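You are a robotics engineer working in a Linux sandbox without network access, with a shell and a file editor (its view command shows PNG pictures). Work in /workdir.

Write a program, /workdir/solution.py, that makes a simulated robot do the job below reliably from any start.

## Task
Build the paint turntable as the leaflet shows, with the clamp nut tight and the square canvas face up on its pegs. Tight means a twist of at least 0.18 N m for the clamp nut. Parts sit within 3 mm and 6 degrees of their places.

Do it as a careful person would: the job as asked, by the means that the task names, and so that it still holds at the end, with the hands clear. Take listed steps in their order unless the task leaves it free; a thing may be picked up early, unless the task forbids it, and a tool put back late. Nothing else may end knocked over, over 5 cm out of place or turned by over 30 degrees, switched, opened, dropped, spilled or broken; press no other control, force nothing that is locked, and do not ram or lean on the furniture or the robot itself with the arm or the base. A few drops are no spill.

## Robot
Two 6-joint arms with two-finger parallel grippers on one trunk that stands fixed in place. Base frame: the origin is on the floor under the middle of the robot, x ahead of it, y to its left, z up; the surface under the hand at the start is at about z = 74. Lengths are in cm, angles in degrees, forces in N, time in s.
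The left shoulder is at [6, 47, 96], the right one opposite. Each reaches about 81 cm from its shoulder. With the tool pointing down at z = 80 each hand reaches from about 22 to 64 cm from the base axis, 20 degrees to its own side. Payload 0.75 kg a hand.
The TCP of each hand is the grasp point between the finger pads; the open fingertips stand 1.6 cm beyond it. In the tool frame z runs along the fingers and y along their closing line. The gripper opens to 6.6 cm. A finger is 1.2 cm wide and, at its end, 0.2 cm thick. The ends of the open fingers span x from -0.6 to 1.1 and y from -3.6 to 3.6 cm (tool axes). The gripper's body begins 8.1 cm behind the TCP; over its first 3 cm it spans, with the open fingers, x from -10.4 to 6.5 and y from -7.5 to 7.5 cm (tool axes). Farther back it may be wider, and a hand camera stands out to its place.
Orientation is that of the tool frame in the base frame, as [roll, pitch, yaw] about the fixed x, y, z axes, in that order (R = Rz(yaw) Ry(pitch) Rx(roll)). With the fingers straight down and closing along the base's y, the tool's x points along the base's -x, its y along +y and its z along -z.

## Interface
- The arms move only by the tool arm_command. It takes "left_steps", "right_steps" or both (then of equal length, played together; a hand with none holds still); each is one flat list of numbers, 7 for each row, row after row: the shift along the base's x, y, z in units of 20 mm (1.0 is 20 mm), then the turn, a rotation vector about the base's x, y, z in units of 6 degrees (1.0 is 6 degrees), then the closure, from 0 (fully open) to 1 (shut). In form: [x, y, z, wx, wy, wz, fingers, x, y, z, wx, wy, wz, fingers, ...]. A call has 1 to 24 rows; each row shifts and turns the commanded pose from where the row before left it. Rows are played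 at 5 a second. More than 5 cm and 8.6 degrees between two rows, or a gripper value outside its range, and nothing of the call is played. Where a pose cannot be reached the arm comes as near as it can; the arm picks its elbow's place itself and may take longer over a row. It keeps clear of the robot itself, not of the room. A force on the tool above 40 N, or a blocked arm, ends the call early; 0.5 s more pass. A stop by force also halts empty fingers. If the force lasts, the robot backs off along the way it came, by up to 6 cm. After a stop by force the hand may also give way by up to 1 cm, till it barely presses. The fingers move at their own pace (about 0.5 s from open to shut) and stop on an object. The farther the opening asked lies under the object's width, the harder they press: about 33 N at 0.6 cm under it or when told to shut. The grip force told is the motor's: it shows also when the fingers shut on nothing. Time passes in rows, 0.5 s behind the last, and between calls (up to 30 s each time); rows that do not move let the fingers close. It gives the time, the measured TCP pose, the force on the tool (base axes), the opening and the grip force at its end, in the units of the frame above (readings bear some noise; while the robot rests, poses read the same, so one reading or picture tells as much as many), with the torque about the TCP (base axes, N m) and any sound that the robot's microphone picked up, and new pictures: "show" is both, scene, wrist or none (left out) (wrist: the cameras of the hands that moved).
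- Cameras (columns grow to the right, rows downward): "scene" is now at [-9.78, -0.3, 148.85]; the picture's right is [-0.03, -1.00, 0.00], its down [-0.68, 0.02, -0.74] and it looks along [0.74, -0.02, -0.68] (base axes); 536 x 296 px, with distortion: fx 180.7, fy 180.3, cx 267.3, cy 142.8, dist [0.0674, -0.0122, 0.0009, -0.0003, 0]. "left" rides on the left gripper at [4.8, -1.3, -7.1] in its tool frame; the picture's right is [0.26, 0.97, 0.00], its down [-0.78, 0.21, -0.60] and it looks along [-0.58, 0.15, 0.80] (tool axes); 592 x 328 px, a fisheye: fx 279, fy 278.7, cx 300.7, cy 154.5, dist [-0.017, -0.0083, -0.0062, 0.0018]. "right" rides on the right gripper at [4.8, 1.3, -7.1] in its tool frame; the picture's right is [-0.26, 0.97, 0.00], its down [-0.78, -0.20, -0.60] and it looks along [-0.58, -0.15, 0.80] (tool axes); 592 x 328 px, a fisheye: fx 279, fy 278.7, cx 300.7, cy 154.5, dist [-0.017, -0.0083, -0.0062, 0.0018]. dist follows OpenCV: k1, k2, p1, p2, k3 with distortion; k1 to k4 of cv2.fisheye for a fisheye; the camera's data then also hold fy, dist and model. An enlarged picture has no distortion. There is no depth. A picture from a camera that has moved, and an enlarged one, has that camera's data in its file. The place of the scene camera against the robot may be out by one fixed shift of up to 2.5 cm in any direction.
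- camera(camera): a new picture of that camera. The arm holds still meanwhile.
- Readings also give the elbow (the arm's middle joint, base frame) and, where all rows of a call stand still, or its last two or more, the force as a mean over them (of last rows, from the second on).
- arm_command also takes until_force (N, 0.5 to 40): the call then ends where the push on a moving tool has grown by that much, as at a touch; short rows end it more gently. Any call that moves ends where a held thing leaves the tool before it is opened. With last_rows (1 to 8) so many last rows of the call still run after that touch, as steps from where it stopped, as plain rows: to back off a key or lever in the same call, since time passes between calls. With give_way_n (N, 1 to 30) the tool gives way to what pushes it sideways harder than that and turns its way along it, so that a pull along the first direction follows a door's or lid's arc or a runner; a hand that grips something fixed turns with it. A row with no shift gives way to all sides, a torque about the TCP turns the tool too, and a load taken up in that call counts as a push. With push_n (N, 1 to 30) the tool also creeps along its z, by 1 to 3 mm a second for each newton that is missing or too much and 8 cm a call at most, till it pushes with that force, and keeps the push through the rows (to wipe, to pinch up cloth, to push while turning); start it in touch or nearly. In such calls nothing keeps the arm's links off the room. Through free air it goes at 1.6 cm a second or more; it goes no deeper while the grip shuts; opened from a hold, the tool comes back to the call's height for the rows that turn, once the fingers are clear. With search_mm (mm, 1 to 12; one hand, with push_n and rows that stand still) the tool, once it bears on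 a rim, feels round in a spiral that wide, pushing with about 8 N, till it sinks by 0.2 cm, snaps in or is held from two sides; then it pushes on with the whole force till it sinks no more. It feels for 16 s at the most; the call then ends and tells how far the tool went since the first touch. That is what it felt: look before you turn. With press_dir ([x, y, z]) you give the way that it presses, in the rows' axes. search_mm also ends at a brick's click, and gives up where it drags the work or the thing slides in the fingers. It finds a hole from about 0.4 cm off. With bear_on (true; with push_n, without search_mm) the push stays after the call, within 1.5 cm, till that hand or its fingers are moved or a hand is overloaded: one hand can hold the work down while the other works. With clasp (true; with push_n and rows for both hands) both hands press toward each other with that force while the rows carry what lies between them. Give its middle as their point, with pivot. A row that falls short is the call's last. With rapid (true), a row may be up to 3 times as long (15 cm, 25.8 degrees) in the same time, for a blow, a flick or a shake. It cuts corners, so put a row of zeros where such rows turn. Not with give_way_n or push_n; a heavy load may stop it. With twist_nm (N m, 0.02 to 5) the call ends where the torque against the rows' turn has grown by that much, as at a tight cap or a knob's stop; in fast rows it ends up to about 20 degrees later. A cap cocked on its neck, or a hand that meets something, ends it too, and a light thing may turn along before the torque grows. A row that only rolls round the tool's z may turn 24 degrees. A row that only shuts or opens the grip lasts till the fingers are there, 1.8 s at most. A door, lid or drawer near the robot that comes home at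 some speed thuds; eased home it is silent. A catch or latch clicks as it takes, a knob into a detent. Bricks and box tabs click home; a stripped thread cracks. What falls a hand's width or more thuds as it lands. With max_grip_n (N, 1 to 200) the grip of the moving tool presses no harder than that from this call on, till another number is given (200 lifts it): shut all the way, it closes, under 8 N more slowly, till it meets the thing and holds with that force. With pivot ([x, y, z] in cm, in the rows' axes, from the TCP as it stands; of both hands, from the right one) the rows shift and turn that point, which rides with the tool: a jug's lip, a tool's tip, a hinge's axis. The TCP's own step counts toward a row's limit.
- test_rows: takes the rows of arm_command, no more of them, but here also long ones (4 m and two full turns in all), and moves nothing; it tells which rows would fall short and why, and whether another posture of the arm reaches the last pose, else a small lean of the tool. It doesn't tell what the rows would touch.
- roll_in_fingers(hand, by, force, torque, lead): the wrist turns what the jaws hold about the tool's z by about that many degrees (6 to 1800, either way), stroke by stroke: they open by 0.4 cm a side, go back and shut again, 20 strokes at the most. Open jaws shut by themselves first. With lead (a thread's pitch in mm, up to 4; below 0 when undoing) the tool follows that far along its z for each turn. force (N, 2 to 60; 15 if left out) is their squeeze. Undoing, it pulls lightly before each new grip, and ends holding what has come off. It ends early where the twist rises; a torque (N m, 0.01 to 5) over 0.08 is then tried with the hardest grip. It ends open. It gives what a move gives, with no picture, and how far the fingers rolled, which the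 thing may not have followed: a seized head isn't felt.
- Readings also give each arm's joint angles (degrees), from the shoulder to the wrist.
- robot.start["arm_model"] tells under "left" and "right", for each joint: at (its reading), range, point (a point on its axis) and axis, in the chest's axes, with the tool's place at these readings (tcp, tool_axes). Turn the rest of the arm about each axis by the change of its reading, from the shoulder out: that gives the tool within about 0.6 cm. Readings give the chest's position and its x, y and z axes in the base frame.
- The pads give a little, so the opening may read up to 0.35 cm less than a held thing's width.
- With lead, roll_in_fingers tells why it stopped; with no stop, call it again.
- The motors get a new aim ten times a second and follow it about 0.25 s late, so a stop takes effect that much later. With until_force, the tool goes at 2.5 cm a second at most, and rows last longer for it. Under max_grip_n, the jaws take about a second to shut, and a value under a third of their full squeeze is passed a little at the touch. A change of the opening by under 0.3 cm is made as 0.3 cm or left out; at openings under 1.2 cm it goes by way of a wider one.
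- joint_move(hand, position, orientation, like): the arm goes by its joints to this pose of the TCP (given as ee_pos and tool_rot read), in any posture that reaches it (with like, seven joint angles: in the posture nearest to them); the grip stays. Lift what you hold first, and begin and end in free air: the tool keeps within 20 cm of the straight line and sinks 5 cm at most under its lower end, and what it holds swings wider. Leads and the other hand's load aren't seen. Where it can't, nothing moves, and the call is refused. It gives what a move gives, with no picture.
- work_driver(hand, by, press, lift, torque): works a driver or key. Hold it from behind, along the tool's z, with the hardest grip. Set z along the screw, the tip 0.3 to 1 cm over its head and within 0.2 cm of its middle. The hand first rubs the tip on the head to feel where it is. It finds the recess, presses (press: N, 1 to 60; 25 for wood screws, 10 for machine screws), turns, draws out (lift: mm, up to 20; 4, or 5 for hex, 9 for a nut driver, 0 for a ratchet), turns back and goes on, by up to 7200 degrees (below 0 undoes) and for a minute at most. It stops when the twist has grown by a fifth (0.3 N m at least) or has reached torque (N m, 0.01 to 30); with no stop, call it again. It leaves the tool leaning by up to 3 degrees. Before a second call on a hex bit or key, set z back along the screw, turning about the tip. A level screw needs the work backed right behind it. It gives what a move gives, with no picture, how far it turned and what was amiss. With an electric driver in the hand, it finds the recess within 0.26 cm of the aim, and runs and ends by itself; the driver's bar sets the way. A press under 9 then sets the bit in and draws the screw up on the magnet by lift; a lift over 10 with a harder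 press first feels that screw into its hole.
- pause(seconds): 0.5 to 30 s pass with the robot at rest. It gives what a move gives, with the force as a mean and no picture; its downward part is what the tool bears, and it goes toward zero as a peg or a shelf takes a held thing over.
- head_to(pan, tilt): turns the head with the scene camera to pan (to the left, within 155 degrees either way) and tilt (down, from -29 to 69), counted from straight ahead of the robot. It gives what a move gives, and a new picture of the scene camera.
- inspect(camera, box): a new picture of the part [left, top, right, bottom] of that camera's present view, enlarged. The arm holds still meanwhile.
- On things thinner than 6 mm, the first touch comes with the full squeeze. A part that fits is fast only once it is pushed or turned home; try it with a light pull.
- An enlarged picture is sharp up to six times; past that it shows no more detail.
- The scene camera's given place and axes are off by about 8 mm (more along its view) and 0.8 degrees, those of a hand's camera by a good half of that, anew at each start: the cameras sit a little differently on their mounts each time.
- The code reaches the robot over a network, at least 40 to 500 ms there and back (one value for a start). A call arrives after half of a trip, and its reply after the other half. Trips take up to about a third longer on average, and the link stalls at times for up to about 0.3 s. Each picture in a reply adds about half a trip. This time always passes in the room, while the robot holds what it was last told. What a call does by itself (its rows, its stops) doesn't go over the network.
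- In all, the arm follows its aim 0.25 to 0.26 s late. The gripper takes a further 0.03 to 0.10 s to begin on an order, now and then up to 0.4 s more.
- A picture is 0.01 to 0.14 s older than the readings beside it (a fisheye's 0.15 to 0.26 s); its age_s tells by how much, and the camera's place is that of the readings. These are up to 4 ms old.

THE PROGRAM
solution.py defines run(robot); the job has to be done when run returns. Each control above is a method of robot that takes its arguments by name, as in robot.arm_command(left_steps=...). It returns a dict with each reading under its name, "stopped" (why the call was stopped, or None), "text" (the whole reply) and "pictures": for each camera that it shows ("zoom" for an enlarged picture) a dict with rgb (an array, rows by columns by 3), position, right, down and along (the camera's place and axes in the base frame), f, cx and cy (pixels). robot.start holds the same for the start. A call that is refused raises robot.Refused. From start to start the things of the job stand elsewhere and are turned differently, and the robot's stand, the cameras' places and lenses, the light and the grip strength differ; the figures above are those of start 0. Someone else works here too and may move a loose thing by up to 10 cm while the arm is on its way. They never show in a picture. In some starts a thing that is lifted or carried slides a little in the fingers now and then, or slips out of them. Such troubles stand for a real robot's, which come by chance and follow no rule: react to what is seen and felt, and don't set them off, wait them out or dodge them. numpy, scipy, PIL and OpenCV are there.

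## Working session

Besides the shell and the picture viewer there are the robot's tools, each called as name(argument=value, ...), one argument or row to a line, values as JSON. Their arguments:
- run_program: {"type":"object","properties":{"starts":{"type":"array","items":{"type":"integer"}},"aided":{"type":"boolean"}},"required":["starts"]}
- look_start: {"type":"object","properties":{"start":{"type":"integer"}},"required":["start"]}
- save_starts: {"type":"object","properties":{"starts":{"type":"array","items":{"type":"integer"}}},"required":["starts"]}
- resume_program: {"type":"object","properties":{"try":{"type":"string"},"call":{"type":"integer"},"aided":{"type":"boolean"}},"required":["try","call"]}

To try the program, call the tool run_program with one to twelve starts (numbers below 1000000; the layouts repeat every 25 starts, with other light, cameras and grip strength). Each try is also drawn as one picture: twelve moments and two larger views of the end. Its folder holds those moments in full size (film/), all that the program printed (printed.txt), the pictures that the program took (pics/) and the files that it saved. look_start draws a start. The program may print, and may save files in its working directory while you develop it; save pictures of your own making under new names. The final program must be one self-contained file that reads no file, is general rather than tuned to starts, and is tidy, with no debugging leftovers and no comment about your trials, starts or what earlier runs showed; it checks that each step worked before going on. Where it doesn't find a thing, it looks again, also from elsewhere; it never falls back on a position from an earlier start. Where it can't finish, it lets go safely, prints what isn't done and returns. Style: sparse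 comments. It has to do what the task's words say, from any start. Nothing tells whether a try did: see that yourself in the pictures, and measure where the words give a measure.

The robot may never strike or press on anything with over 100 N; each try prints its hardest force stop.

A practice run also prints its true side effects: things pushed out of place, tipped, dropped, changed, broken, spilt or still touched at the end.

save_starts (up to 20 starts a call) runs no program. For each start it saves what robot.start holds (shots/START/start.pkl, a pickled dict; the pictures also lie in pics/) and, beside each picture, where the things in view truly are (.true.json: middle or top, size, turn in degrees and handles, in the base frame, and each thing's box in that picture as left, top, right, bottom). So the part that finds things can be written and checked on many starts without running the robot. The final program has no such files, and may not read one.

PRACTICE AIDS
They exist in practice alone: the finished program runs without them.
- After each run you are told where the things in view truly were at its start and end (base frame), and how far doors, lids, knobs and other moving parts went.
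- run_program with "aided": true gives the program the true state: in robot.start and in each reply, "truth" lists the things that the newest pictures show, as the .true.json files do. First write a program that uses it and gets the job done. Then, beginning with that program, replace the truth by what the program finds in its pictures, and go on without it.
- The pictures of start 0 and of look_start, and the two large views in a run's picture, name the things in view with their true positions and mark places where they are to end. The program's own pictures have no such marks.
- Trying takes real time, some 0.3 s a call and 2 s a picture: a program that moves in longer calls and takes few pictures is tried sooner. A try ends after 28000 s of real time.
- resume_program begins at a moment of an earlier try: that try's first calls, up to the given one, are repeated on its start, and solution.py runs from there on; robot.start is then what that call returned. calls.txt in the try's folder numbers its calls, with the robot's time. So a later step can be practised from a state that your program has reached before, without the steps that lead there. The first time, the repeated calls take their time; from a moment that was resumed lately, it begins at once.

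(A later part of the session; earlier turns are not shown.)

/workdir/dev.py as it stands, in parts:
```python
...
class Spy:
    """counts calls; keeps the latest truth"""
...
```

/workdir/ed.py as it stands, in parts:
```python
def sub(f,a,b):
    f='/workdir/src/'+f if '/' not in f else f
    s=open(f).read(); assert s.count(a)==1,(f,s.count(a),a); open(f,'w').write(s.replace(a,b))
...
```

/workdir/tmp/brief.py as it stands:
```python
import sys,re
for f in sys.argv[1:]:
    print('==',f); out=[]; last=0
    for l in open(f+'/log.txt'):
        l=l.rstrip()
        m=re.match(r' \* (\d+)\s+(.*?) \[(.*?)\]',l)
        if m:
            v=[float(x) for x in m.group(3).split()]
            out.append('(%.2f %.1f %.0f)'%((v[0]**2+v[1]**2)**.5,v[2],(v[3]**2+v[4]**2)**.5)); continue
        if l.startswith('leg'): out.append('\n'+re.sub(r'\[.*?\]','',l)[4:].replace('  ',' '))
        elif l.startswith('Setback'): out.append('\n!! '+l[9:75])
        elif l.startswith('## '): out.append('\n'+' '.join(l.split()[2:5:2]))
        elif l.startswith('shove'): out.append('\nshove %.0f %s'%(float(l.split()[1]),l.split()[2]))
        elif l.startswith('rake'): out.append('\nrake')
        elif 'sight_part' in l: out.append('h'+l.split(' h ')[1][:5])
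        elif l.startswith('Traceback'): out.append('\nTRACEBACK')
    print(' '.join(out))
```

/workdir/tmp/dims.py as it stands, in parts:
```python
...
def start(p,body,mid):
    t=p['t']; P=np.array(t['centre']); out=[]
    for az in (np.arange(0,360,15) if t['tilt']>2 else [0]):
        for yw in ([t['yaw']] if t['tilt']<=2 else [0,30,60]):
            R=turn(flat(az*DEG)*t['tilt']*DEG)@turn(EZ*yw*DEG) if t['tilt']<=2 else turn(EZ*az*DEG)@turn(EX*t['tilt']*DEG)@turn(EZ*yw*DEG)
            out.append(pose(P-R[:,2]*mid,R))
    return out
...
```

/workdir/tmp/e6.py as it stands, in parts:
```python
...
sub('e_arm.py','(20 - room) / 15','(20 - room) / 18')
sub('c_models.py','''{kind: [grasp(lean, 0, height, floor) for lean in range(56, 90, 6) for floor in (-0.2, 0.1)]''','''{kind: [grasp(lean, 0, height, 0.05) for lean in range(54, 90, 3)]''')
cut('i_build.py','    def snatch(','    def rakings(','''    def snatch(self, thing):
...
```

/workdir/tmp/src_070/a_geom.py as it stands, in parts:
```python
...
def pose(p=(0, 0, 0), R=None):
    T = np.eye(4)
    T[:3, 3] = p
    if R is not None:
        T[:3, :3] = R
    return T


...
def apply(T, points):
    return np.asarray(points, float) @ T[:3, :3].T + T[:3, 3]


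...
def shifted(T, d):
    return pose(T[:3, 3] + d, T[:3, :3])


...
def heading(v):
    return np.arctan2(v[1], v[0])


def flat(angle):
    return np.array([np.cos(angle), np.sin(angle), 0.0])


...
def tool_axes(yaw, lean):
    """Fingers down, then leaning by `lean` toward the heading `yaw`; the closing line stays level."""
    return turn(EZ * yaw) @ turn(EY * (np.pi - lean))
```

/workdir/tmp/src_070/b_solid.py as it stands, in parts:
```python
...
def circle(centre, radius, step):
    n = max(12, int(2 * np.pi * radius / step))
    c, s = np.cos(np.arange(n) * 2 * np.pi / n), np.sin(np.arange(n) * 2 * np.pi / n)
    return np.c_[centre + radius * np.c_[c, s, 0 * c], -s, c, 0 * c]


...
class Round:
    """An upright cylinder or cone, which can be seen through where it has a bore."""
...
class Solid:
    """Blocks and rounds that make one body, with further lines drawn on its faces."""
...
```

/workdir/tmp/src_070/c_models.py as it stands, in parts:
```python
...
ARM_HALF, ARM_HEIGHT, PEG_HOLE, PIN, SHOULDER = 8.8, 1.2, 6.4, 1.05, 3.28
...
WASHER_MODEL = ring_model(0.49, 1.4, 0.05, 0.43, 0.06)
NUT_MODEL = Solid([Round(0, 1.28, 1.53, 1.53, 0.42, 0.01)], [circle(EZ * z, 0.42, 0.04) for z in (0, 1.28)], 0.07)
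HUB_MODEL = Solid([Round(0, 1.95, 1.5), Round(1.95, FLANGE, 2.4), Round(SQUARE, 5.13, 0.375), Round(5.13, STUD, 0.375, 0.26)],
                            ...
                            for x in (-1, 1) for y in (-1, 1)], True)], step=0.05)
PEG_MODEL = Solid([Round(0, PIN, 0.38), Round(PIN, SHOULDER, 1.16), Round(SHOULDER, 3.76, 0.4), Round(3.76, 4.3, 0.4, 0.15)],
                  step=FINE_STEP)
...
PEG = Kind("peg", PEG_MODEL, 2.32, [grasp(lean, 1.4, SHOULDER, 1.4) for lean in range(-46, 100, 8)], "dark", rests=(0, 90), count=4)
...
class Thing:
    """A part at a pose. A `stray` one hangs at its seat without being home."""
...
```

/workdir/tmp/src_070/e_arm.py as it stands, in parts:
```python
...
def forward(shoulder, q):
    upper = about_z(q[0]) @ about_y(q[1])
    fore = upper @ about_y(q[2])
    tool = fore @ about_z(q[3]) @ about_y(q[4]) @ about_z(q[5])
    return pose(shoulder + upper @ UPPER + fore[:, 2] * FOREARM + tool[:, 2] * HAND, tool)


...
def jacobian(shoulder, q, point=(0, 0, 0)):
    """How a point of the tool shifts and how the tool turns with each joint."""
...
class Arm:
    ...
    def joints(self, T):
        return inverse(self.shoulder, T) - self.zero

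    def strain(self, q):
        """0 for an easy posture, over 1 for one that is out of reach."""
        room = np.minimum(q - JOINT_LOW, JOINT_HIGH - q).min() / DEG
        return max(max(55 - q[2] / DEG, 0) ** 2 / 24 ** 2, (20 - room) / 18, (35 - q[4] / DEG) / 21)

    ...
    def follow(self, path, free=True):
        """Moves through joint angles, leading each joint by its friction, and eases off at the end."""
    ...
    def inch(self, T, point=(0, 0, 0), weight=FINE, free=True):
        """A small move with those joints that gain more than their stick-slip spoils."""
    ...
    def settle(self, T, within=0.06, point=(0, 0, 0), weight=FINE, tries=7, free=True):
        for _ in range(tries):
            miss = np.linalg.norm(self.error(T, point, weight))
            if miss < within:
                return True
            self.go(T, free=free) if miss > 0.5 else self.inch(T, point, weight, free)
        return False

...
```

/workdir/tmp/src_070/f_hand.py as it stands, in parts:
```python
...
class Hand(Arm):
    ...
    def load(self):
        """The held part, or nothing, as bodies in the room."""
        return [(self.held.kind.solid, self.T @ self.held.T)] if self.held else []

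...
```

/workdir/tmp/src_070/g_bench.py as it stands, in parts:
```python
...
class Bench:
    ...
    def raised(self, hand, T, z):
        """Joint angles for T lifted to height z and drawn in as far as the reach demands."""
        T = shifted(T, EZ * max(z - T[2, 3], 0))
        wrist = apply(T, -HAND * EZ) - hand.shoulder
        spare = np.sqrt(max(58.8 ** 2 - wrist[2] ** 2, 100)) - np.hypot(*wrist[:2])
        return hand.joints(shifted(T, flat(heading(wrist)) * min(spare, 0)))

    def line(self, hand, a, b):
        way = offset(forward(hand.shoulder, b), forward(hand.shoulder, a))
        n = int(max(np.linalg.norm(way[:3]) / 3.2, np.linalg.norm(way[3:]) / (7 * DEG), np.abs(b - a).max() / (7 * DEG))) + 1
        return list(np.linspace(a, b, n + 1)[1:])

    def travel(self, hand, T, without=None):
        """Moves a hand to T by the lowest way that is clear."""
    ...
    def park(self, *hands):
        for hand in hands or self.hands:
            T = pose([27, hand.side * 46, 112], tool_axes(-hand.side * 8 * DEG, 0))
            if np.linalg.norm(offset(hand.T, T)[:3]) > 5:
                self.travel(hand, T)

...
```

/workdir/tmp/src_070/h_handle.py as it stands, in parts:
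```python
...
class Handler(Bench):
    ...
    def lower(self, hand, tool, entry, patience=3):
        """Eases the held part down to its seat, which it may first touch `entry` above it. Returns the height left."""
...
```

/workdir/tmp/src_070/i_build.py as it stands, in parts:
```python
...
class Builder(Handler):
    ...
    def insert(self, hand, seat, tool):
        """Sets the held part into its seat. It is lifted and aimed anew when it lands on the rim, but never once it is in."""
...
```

```bash
cd /workdir
python - <<'E'
from ed import *
sub('c_models.py','NUT_MODEL = Solid([Round(0, 1.28, 1.53, 1.53, 0.42, 0.01)], [circle(EZ * z, 0.42, 0.04) for z in (0, 1.28)], 0.07)','NUT_MODEL = Solid([Round(0, 1.3, 1.572, 1.572, 0.43, 0.01)], [circle(EZ * z, 0.43, 0.04) for z in (0, 1.3)], 0.07)')
sub('c_models.py','Round(PIN, SHOULDER, 1.16)','Round(PIN, SHOULDER, 1.15)')
E
python tmp/a4.py | tail -1
cat > solution.py <<'E'
import sys; sys.path.insert(0,'/workdir')
from head import *
def inch2(self, T, point=(0, 0, 0), weight=FINE, free=True, sinking=False):
    J = jacobian(self.shoulder, self.read + self.zero, point) * np.array(weight)[:, None]
    error, options = self.error(T, point, weight), []
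    scatter = np.array([0.08, 0.1 * (not sinking), 0.14, 0.12, 0.12, 0.12]) * DEG
    for used in list(itertools.product((0, 1), repeat=6))[1:]:
        K = J * used
        step = np.linalg.solve(K.T @ K + 1e-2 * np.eye(6), K.T @ error)
        options.append((((K @ step - error) ** 2).sum() + ((K * scatter) ** 2).sum(), step))
    self.follow([self.read + min(options, key=lambda item: item[0])[1]], free)
def lower2(self, hand, tool, entry, tol=0.06, pure=False):
    point, lever = hand.held.T[:3, 3], hand.held.kind.lever
    arc = jacobian(hand.shoulder, hand.joints(tool), point)[:3, 1]
    def at(height): return shifted(tool, EZ * min(height, entry) + arc / arc[2] * max(height - entry, 0))
    stuck, waited, lowest = 0, 0, np.inf
    while True:
        height = -hand.error(tool, point, 1)[2]
        miss = np.linalg.norm(hand.error(at(height), point, (1, 1, 0, 0, 0, lever[2] - 3)))
        if entry + 0.05 < height < entry + 0.5 and miss > tol and waited < 10:
            waited += 1
            inch2(hand, at(max(height, entry + 0.2)), point, (1, 1, 0.3) + lever)
            continue
        stuck, lowest = (0, height) if height < lowest - 0.08 else (stuck + 1, lowest)
        if height < entry - 0.1 or stuck >= 6: return height
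        step = 0.3 + 0.05 * stuck
        if pure and height < entry + 0.5:
            hand.follow([hand.read + np.eye(6)[1] * step / -arc[2]], height > entry + 0.4)
        else: inch2(hand, at(height - step), point, (1, 1, 1) + lever, height > entry + 0.4, True)
def run(robot):
    r=Spy(robot); b=Job(r); log=[]; rng=np.random.default_rng(int(abs(robot.start['left_ee_pos'][0])*100)); trials=[]
    f=Arm.follow
    def g(s,path,free=True):
        rec=dict(name=s.name,q0=s.read.copy(),aim0=s.aim.copy(),path=np.array(path),state=s.friction.state.copy(),t0=r.clock,free=free)
        f(s,path,free)
        rec.update(q1=s.read.copy(),aim1=s.aim.copy(),t1=r.clock); log.append(rec)
    Arm.follow=g
    for hand in b.hands: hand.follow(b.line(hand, hand.read, b.raised(hand, hand.T, 108)))
    b.park(); hand=b.left
    try:
        n=0
        while n<7:
            p=np.array([rng.uniform(42,56),rng.uniform(-9,2),rng.uniform(92,93)])
            T=pose(p,tool_axes(heading(p-hand.shoulder)+rng.uniform(-10,10)*DEG,rng.uniform(18,45)*DEG))
            if not hand.strain(hand.joints(T))<0.6: continue
            n+=1; hand.held=None
            b.travel(hand,shifted(T,2.5*EZ)); hand.held=Thing(PEG,pose([0,0,2.]))
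            for mode in rng.permutation(3):
                hand.settle(shifted(T,1.15*EZ),0.12,hand.held.T[:3,3],tries=4); k=len(log)
                if mode==0: b.lower(hand,shifted(T,0.5*EZ+0.06*flat(heading(p-hand.shoulder))),0.2)
                else: lower2(b,hand,T,0.7,0.06,mode==2)
                trials.append((mode,T,k,len(log)))
        hand.held=None; b.park(hand)
    finally:
        pickle.dump((log,trials),open('follow.pkl','wb'))
    print(len(log),r.clock)
E
```

```text
peg 2:-0.1(h-0.06>0.00 s0.64/0.79) 2:0.0(h-0.05>0.04 s0.51/0.76) 2:-0.2(h-0.06>-0.01 s0.57/0.72) 2:-2.2(h-0.06>0.14 s0.75/0.81) 6:0.3(h-0.10>-0.03 s0.55/0.69) 6:0.6(h-0.10>-0.03 s0.53/0.70) 6:0.1(h-0.09>-0.01 s0.47/0.69) 6:0.2(h-0.06>0.03 s0.71/0.79) 10:-0.2(h-0.05>0.01 s0.84/0.77) 10:0.6(h-0.06>-0.03 s0.73/0.73) 10:0.3(h-0.05>-0.01 s0.72/0.70) 10:0.0(h-0.08>-0.03 s0.57/0.71) 13:0.4(h-0.03>0.01 s0.60/0.68) 13:0.5(h-0.07>-0.04 s0.74/0.69) 18:0.1(h-0.08>0.03 s0.55/0.71) 18:1.7(h0.12>-0.09 s0.30/0.73) 18:0.5(h-0.06>0.02 s0.58/0.75) 18:-0.1(h-0.06>0.07 s0.51/0.74)
```

run_program(
  starts=[0,1,2,3],
  aided=true,
)

```text
start 0: the program ran to its end; ended at 252 s after 153 calls; force stops 0; side effects: none; picture: runs/071_start0/film.png
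truly, at the start (base frame, cm): thrust bearing middle [30.4, 17.9, 75.4], turned 171.0 degrees; turntable hub middle [40.3, 24.5, 77.5], turned -90.0 degrees; turntable arm middle [51.3, 28.6, 75.5], turned -80.0 degrees; turntable arm middle [56.8, 26.0, 75.5], turned -90.0 degrees; thick washer middle [43.8, 15.3, 75.1], turned 20.0 degrees; canvas peg middle [40.2, 19.5, 77.0], turned -88.0 degrees; canvas peg middle [61.5, 31.9, 77.0], turned -167.0 degrees; canvas peg middle [48.7, 14.2, 77.0], turned -155.0 degrees; canvas peg middle [29.1, 27.6, 77.0], turned 117.0 degrees; square canvas middle [45.8, -41.6, 82.5], turned -90.0 degrees; splash wall middle [45.8, -21.9, 80.4], turned 0.0 degrees; splash wall middle [45.8, -26.4, 80.4], turned 0.0 degrees; splash wall middle [45.8, -30.9, 80.4], turned 0.0 degrees; splash wall middle [45.8, -35.4, 80.4], turned 0.0 degrees; clamp nut middle [63.6, 27.0, 75.2], turned 63.0 degrees; turntable base middle [45.8, -4.0, 77.2], turned -90.0 degrees
truly, at the end (base frame, cm): thrust bearing middle [30.4, 17.9, 75.4], turned 171.0 degrees; turntable hub middle [40.3, 24.5, 77.5], turned -90.0 degrees; turntable arm middle [51.3, 28.6, 75.5], turned -80.0 degrees; turntable arm middle [56.8, 26.0, 75.5], turned -90.0 degrees; thick washer middle [43.8, 15.3, 75.1], turned 20.0 degrees; canvas peg middle [40.2, 19.5, 77.0], turned -88.0 degrees; canvas peg middle [61.5, 31.9, 77.0], turned -167.0 degrees; canvas peg middle [48.7, 14.2, 77.0], turned -155.0 degrees; canvas peg middle [29.1, 27.6, 77.0], turned 117.0 degrees; square canvas middle [45.8, -41.6, 82.5], turned -90.0 degrees; splash wall middle [45.8, -21.9, 80.4], turned 0.0 degrees; splash wall middle [45.8, -26.4, 80.4], turned 0.0 degrees; splash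 wall middle [45.8, -30.9, 80.4], turned 0.0 degrees; splash wall middle [45.8, -35.4, 80.4], turned 0.0 degrees; clamp nut middle [63.6, 27.0, 75.2], turned 63.0 degrees
153 251.6

start 1: the program ran to its end; ended at 228 s after 143 calls; force stops 0; side effects: none; picture: runs/071_start1/film.png
truly, at the start (base frame, cm): thrust bearing middle [62.1, 14.4, 75.4], turned 18.0 degrees; turntable hub middle [58.9, 21.7, 77.5], turned 7.0 degrees; turntable arm middle [49.8, 21.0, 75.5], turned -90.0 degrees; turntable arm middle [44.6, 34.4, 75.4], turned 94.0 degrees; thick washer middle [28.9, 30.3, 75.1], turned -35.0 degrees; canvas peg middle [45.5, 14.0, 77.0], turned 177.0 degrees; canvas peg middle [54.3, 34.5, 77.0], turned -84.0 degrees; canvas peg middle [28.2, 13.2, 76.1], turned 51.0 degrees; canvas peg middle [33.9, 9.9, 77.0], turned -141.0 degrees; square canvas middle [45.8, -46.5, 82.5], turned -90.0 degrees; splash wall middle [45.8, -26.8, 80.4], turned 0.0 degrees; splash wall middle [45.8, -31.3, 80.4], turned 0.0 degrees; splash wall middle [45.8, -35.8, 80.4], turned 0.0 degrees; splash wall middle [45.8, -40.3, 80.4], turned 0.0 degrees; clamp nut middle [28.3, 35.6, 75.3], turned -15.0 degrees; turntable base middle [45.8, -9.0, 77.2], turned -90.0 degrees
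truly, at the end (base frame, cm): thrust bearing middle [62.1, 14.4, 75.4], turned 18.0 degrees; turntable hub middle [58.9, 21.7, 77.5], turned 7.0 degrees; turntable arm middle [49.8, 21.0, 75.5], turned -90.0 degrees; turntable arm middle [44.6, 34.4, 75.4], turned 94.0 degrees; thick washer middle [28.9, 30.3, 75.1], turned -35.0 degrees; canvas peg middle [45.5, 14.0, 77.0], turned 177.0 degrees; canvas peg middle [54.3, 34.5, 77.0], turned -84.0 degrees; canvas peg middle [28.2, 13.2, 76.1], turned 51.0 degrees; canvas peg middle [33.9, 9.9, 77.0], turned -141.0 degrees; square canvas middle [45.8, -46.5, 82.5], turned -90.0 degrees; splash wall middle [45.8, -26.8, 80.4], turned 0.0 degrees; splash wall middle [45.8, -31.3, 80.4], turned 0.0 degrees; splash wall middle [45.8, -35.8, 80.4], turned 0.0 degrees; splash wall middle [45.8, -40.3, 80.4], turned 0.0 degrees; clamp nut middle [28.3, 35.6, 75.3], turned -15.0 degrees
143 228.0

start 2: the program ran to its end; ended at 266 s after 175 calls; force stops 0; side effects: none; picture: runs/071_start2/film.png
truly, at the start (base frame, cm): thrust bearing middle [45.0, 27.4, 75.4], turned 21.0 degrees; turntable hub middle [51.7, 27.4, 77.5], turned -104.0 degrees; turntable arm middle [59.8, 29.8, 75.5], turned -74.0 degrees; turntable arm middle [68.6, 23.9, 75.5], turned 96.0 degrees; thick washer middle [38.3, 38.5, 74.9], turned -24.0 degrees; canvas peg middle [49.1, 36.3, 77.0], turned -147.0 degrees; canvas peg middle [37.9, 1.1, 76.1], turned -142.0 degrees; canvas peg middle [43.3, 14.4, 77.0], turned 55.0 degrees; canvas peg middle [45.5, 40.7, 76.1], turned -66.0 degrees; square canvas middle [55.8, -41.6, 82.5], turned -90.0 degrees; splash wall middle [55.8, -21.9, 80.4], turned 0.0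 degrees; splash wall middle [55.8, -26.4, 80.4], turned 0.0 degrees; splash wall middle [55.8, -30.9, 80.4], turned 0.0 degrees; splash wall middle [55.8, -35.4, 80.4], turned 0.0 degrees; clamp nut middle [38.3, 26.5, 75.4], turned 154.0 degrees; turntable base middle [55.8, -4.0, 77.2], turned -90.0 degrees
truly, at the end (base frame, cm): thrust bearing middle [45.0, 27.4, 75.4], turned 21.0 degrees; turntable hub middle [51.7, 27.4, 77.5], turned -104.0 degrees; turntable arm middle [59.8, 29.8, 75.5], turned -74.0 degrees; turntable arm middle [68.6, 23.9, 75.5], turned 96.0 degrees; thick washer middle [38.3, 38.5, 74.9], turned -24.0 degrees; canvas peg middle [49.1, 36.3, 77.0], turned -147.0 degrees; canvas peg middle [37.9, 1.1, 76.1], turned -142.0 degrees; canvas peg middle [43.3, 14.4, 77.0], turned 55.0 degrees; canvas peg middle [45.5, 40.7, 76.1], turned -66.0 degrees; square canvas middle [55.8, -41.6, 82.5], turned -90.0 degrees; splash wall middle [55.8, -21.9, 80.4], turned 0.0 degrees; splash wall middle [55.8, -26.4, 80.4], turned 0.0 degrees; splash wall middle [55.8, -30.9, 80.4], turned 0.0 degrees; splash wall middle [55.8, -35.4, 80.4], turned 0.0 degrees; clamp nut middle [38.3, 26.5, 75.4], turned 154.0 degrees
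175 266.4

start 3: the program ran to its end; ended at 215 s after 139 calls; force stops 0; side effects: none; picture: runs/071_start3/film.png
truly, at the start (base frame, cm): thrust bearing middle [35.3, 16.0, 75.4], turned -90.0 degrees; turntable hub middle [23.9, 36.0, 77.5], turned -177.0 degrees; turntable arm middle [43.0, 21.5, 75.5], turned 108.0 degrees; turntable arm middle [54.5, 32.8, 75.5], turned -115.0 degrees; thick washer middle [23.0, 12.8, 74.8], turned -106.0 degrees; canvas peg middle [42.7, 34.5, 77.0], turned -121.0 degrees; canvas peg middle [28.5, 16.5, 77.0], turned 93.0 degrees; canvas peg middle [36.4, 29.8, 77.0], turned 82.0 degrees; canvas peg middle [39.7, 43.4, 75.1], turned 169.0 degrees; square canvas middle [40.8, -41.6, 82.5], turned -90.0 degrees; splash wall middle [40.8, -21.9, 80.4], turned 0.0 degrees; splash wall middle [40.8, -26.4, 80.4], turned 0.0 degrees; splash wall middle [40.8, -30.9, 80.4], turned 0.0 degrees; splash wall middle [40.8, -35.4, 80.4], turned 0.0 degrees; clamp nut middle [54.8, 18.9, 75.5], turned 147.0 degrees; turntable base middle [40.8, -4.0, 77.2], turned -90.0 degrees
truly, at the end (base frame, cm): thrust bearing middle [35.3, 16.0, 75.4], turned -90.0 degrees; turntable hub middle [23.9, 36.0, 77.5], turned -177.0 degrees; turntable arm middle [43.0, 21.5, 75.5], turned 108.0 degrees; turntable arm middle [54.5, 32.8, 75.5], turned -115.0 degrees; thick washer middle [23.0, 12.8, 74.8], turned -106.0 degrees; canvas peg middle [42.7, 34.5, 77.0], turned -121.0 degrees; canvas peg middle [28.5, 16.5, 77.0], turned 93.0 degrees; canvas peg middle [36.4, 29.8, 77.0], turned 82.0 degrees; canvas peg middle [39.7, 43.4, 75.1], turned 169.0 degrees; square canvas middle [40.8, -41.6, 82.5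], turned -90.0 degrees; splash wall middle [40.8, -21.9, 80.4], turned 0.0 degrees; splash wall middle [40.8, -26.4, 80.4], turned 0.0 degrees; splash wall middle [40.8, -30.9, 80.4], turned 0.0 degrees; splash wall middle [40.8, -35.4, 80.4], turned 0.0 degrees; clamp nut middle [54.8, 18.9, 75.5], turned 147.0 degrees
139 215.1
```

```bash
cd /workdir; cat > tmp/a5.py <<'E'
import sys; sys.path.insert(0,'/workdir')
from dev import *
sh=np.array([6,47,95.99]); pt=np.array([0,0,2.]); R=collections.defaultdict(list); S=collections.defaultdict(list)
for k in range(4):
    log,trials=pickle.load(open(f'/workdir/runs/071_start{k}/follow.pkl','rb'))
    for mode,T,a,b in trials:
        E=np.array([apply(forward(sh,q),pt)-apply(T,pt) for q in [log[a]['q0']]+[r['q1'] for r in log[a:b]]])
        i=np.argmax(E[:,2]<0.7) if (E[:,2]<0.7).any() else None
        if not i: R[mode].append((np.nan,np.nan,b-a)); continue
        w=(E[i-1,2]-0.7)/(E[i-1,2]-E[i,2]); e=E[i-1]*(1-w)+E[i]*w
        R[mode].append((np.hypot(*e[:2]),np.hypot(*E[i,:2]),b-a))
    for r in log:
        d=(r['path'][-1]-r['q0'])/DEG
        if len(r['path'])==1 and np.abs(d).max()<1.5: S[tuple((np.abs(d)>0.02).astype(int))].append(np.r_[(r['q1']-r['path'][-1])/DEG])
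for m in range(3):
    X=np.array(R[m]); print(m,'fail',np.isnan(X[:,0]).sum(),'calls %.1f'%X[:,2].mean(),np.sort(X[:,0]).round(2),np.sort(X[:,1]).round(2),sep='\n  ' if 0 else ' ')
for u,v in sorted(S.items(),key=lambda i:-len(i[1]))[:12]: print(''.join(map(str,u)),len(v),'rms',np.sqrt((np.array(v)**2).mean(0)),'mean',np.mean(v,0))
E
python tmp/a5.py
```

```text
0 fail 0 calls 5.1 [0.01 0.01 0.02 0.03 0.04 0.04 0.04 0.04 0.04 0.04 0.05 0.05 0.05 0.05 0.06 0.06 0.06 0.07 0.07 0.07 0.07 0.07 0.07 0.08 0.1  0.11 0.11 0.13] [0.   0.01 0.02 0.02 0.03 0.03 0.03 0.04 0.05 0.05 0.06 0.06 0.07 0.08 0.08 0.08 0.08 0.09 0.09 0.1  0.1  0.11 0.11 0.11 0.12 0.12 0.13 0.15]
1 fail 0 calls 5.0 [0.01 0.01 0.02 0.02 0.03 0.03 0.03 0.03 0.03 0.04 0.04 0.04 0.04 0.04 0.04 0.05 0.05 0.05 0.06 0.06 0.06 0.07 0.07 0.09 0.09 0.09 0.11 0.14] [0.02 0.02 0.03 0.03 0.04 0.04 0.05 0.05 0.05 0.06 0.06 0.06 0.07 0.07 0.07 0.07 0.07 0.08 0.09 0.1  0.1  0.1  0.12 0.12 0.13 0.16 0.18 0.23]
2 fail 0 calls 5.0 [0.01 0.01 0.01 0.02 0.02 0.02 0.03 0.03 0.03 0.03 0.03 0.04 0.04 0.04 0.04 0.05 0.05 0.05 0.05 0.07 0.07 0.07 0.07 0.08 0.08 0.08 0.1  0.13] [0.01 0.02 0.02 0.03 0.03 0.03 0.04 0.04 0.04 0.04 0.04 0.05 0.05 0.05 0.05 0.05 0.06 0.06 0.07 0.07 0.07 0.08 0.08 0.11 0.11 0.12 0.13 0.13]
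010000 76 rms [0.02 0.17 0.32 0.12 0.3  0.15] mean [ 0.    0.01 -0.01 -0.02  0.05  0.04]
001111 50 rms [0.02 0.03 0.38 0.23 0.28 0.3 ] mean [ 0.   -0.01 -0.09 -0.02  0.07  0.03]
010111 49 rms [0.03 0.2  0.31 0.26 0.31 0.3 ] mean [ 0.01  0.05  0.05 -0.04 -0.07  0.04]
000101 45 rms [0.02 0.02 0.14 0.32 0.18 0.35] mean [ 0.   -0.01  0.01  0.04 -0.03 -0.04]
000111 41 rms [0.01 0.02 0.16 0.37 0.29 0.4 ] mean [ 0.   -0.01 -0.02  0.02  0.   -0.04]
000010 34 rms [0.01 0.02 0.17 0.09 0.28 0.07] mean [-0.   -0.01 -0.02  0.01 -0.    0.01]
001011 29 rms [0.02 0.05 0.36 0.15 0.29 0.18] mean [ 0.   -0.01 -0.09 -0.05  0.05  0.07]
000011 25 rms [0.01 0.02 0.14 0.18 0.3  0.25] mean [ 0.   -0.01 -0.03  0.02 -0.02 -0.05]
010001 21 rms [0.02 0.22 0.27 0.24 0.25 0.27] mean [ 0.   -0.02  0.    0.04  0.02  0.01]
001010 21 rms [0.01 0.02 0.27 0.07 0.22 0.05] mean [-0.   -0.   -0.11  0.02  0.01 -0.01]
010011 21 rms [0.03 0.31 0.46 0.22 0.37 0.31] mean [ 0.01 -0.01 -0.02  0.02 -0.02  0.01]
010010 20 rms [0.01 0.17 0.17 0.14 0.21 0.12] mean [-0.01  0.05  0.    0.03 -0.02 -0.03]
```

```bash
cd /workdir && wc -l src/*.py && cat solution.py | head -150
```

```text
   108 src/a_geom.py
   169 src/b_solid.py
   189 src/c_models.py
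   165 src/d_vision.py
   146 src/d_wfind.py
   212 src/e_arm.py
   105 src/f_hand.py
   211 src/g_bench.py
   312 src/h_handle.py
   323 src/i_build.py
   138 src/j_nut.py
   123 src/k_panels.py
   192 src/l_job.py
  2393 total
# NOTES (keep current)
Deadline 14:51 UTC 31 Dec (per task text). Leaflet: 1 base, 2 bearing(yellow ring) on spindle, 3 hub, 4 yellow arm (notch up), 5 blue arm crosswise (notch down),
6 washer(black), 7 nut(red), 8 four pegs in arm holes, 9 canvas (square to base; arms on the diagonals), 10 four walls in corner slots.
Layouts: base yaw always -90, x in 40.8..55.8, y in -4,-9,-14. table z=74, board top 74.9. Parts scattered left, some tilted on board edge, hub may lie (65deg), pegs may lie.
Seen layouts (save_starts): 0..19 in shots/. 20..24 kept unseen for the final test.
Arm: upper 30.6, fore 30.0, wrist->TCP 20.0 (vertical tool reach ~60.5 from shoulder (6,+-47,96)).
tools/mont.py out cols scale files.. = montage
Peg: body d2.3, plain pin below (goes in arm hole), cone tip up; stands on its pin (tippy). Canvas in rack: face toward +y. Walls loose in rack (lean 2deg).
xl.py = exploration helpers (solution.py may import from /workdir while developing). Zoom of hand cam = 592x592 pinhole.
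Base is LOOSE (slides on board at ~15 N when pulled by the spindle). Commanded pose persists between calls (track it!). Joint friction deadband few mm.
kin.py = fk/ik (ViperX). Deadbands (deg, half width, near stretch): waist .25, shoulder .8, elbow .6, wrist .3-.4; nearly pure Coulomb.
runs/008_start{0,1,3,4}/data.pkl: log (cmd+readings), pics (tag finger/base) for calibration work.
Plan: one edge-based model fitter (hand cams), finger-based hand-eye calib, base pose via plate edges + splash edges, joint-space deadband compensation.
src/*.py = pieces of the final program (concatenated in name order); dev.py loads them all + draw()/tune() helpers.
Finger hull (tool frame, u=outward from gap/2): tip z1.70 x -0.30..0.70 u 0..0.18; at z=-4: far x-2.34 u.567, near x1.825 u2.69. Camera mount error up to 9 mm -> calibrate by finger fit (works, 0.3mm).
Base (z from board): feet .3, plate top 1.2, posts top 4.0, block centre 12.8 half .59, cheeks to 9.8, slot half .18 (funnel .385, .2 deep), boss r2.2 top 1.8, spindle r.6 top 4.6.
Joints creep toward the command (tau~25 s) and the READINGS FOLLOW it (no hidden backlash; true-read const to 0.2mm). Picture is 0.22 s old: wait 0.5 s extra after a move. Fisheye centre -0.5 px.
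import sys; sys.path.insert(0,'/workdir')
from head import *
def inch2(self, T, point=(0, 0, 0), weight=FINE, free=True, sinking=False):
    J = jacobian(self.shoulder, self.read + self.zero, point) * np.array(weight)[:, None]
    error, options = self.error(T, point, weight), []
    scatter = np.array([0.08, 0.1 * (not sinking), 0.14, 0.12, 0.12, 0.12]) * DEG
    for used in list(itertools.product((0, 1), repeat=6))[1:]:
        K = J * used
        step = np.linalg.solve(K.T @ K + 1e-2 * np.eye(6), K.T @ error)
        options.append((((K @ step - error) ** 2).sum() + ((K * scatter) ** 2).sum(), step))
    self.follow([self.read + min(options, key=lambda item: item[0])[1]], free)
def lower2(self, hand, tool, entry, tol=0.06, pure=False):
    point, lever = hand.held.T[:3, 3], hand.held.kind.lever
    arc = jacobian(hand.shoulder, hand.joints(tool), point)[:3, 1]
    def at(height): return shifted(tool, EZ * min(height, entry) + arc / arc[2] * max(height - entry, 0))
    stuck, waited, lowest = 0, 0, np.inf
    while True:
        height = -hand.error(tool, point, 1)[2]
        miss = np.linalg.norm(hand.error(at(height), point, (1, 1, 0, 0, 0, lever[2] - 3)))
        if entry + 0.05 < height < entry + 0.5 and miss > tol and waited < 10:
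            waited += 1
            inch2(hand, at(max(height, entry + 0.2)), point, (1, 1, 0.3) + lever)
            continue
        stuck, lowest = (0, height) if height < lowest - 0.08 else (stuck + 1, lowest)
        if height < entry - 0.1 or stuck >= 6: return height
        step = 0.3 + 0.05 * stuck
        if pure and height < entry + 0.5:
            hand.follow([hand.read + np.eye(6)[1] * step / -arc[2]], height > entry + 0.4)
        else: inch2(hand, at(height - step), point, (1, 1, 1) + lever, height > entry + 0.4, True)
def run(robot):
    r=Spy(robot); b=Job(r); log=[]; rng=np.random.default_rng(int(abs(robot.start['left_ee_pos'][0])*100)); trials=[]
    f=Arm.follow
    def g(s,path,free=True):
        rec=dict(name=s.name,q0=s.read.copy(),aim0=s.aim.copy(),path=np.array(path),state=s.friction.state.copy(),t0=r.clock,free=free)
        f(s,path,free)
        rec.update(q1=s.read.copy(),aim1=s.aim.copy(),t1=r.clock); log.append(rec)
    Arm.follow=g
    for hand in b.hands: hand.follow(b.line(hand, hand.read, b.raised(hand, hand.T, 108)))
    b.park(); hand=b.left
    try:
        n=0
        while n<7:
            p=np.array([rng.uniform(42,56),rng.uniform(-9,2),rng.uniform(92,93)])
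            T=pose(p,tool_axes(heading(p-hand.shoulder)+rng.uniform(-10,10)*DEG,rng.uniform(18,45)*DEG))
            if not hand.strain(hand.joints(T))<0.6: continue
            n+=1; hand.held=None
            b.travel(hand,shifted(T,2.5*EZ)); hand.held=Thing(PEG,pose([0,0,2.]))
            for mode in rng.permutation(3):
                hand.settle(shifted(T,1.15*EZ),0.12,hand.held.T[:3,3],tries=4); k=len(log)
                if mode==0: b.lower(hand,shifted(T,0.5*EZ+0.06*flat(heading(p-hand.shoulder))),0.2)
                else: lower2(b,hand,T,0.7,0.06,mode==2)
                trials.append((mode,T,k,len(log)))
        hand.held=None; b.park(hand)
    finally:
        pickle.dump((log,trials),open('follow.pkl','wb'))
    print(len(log),r.clock)
```

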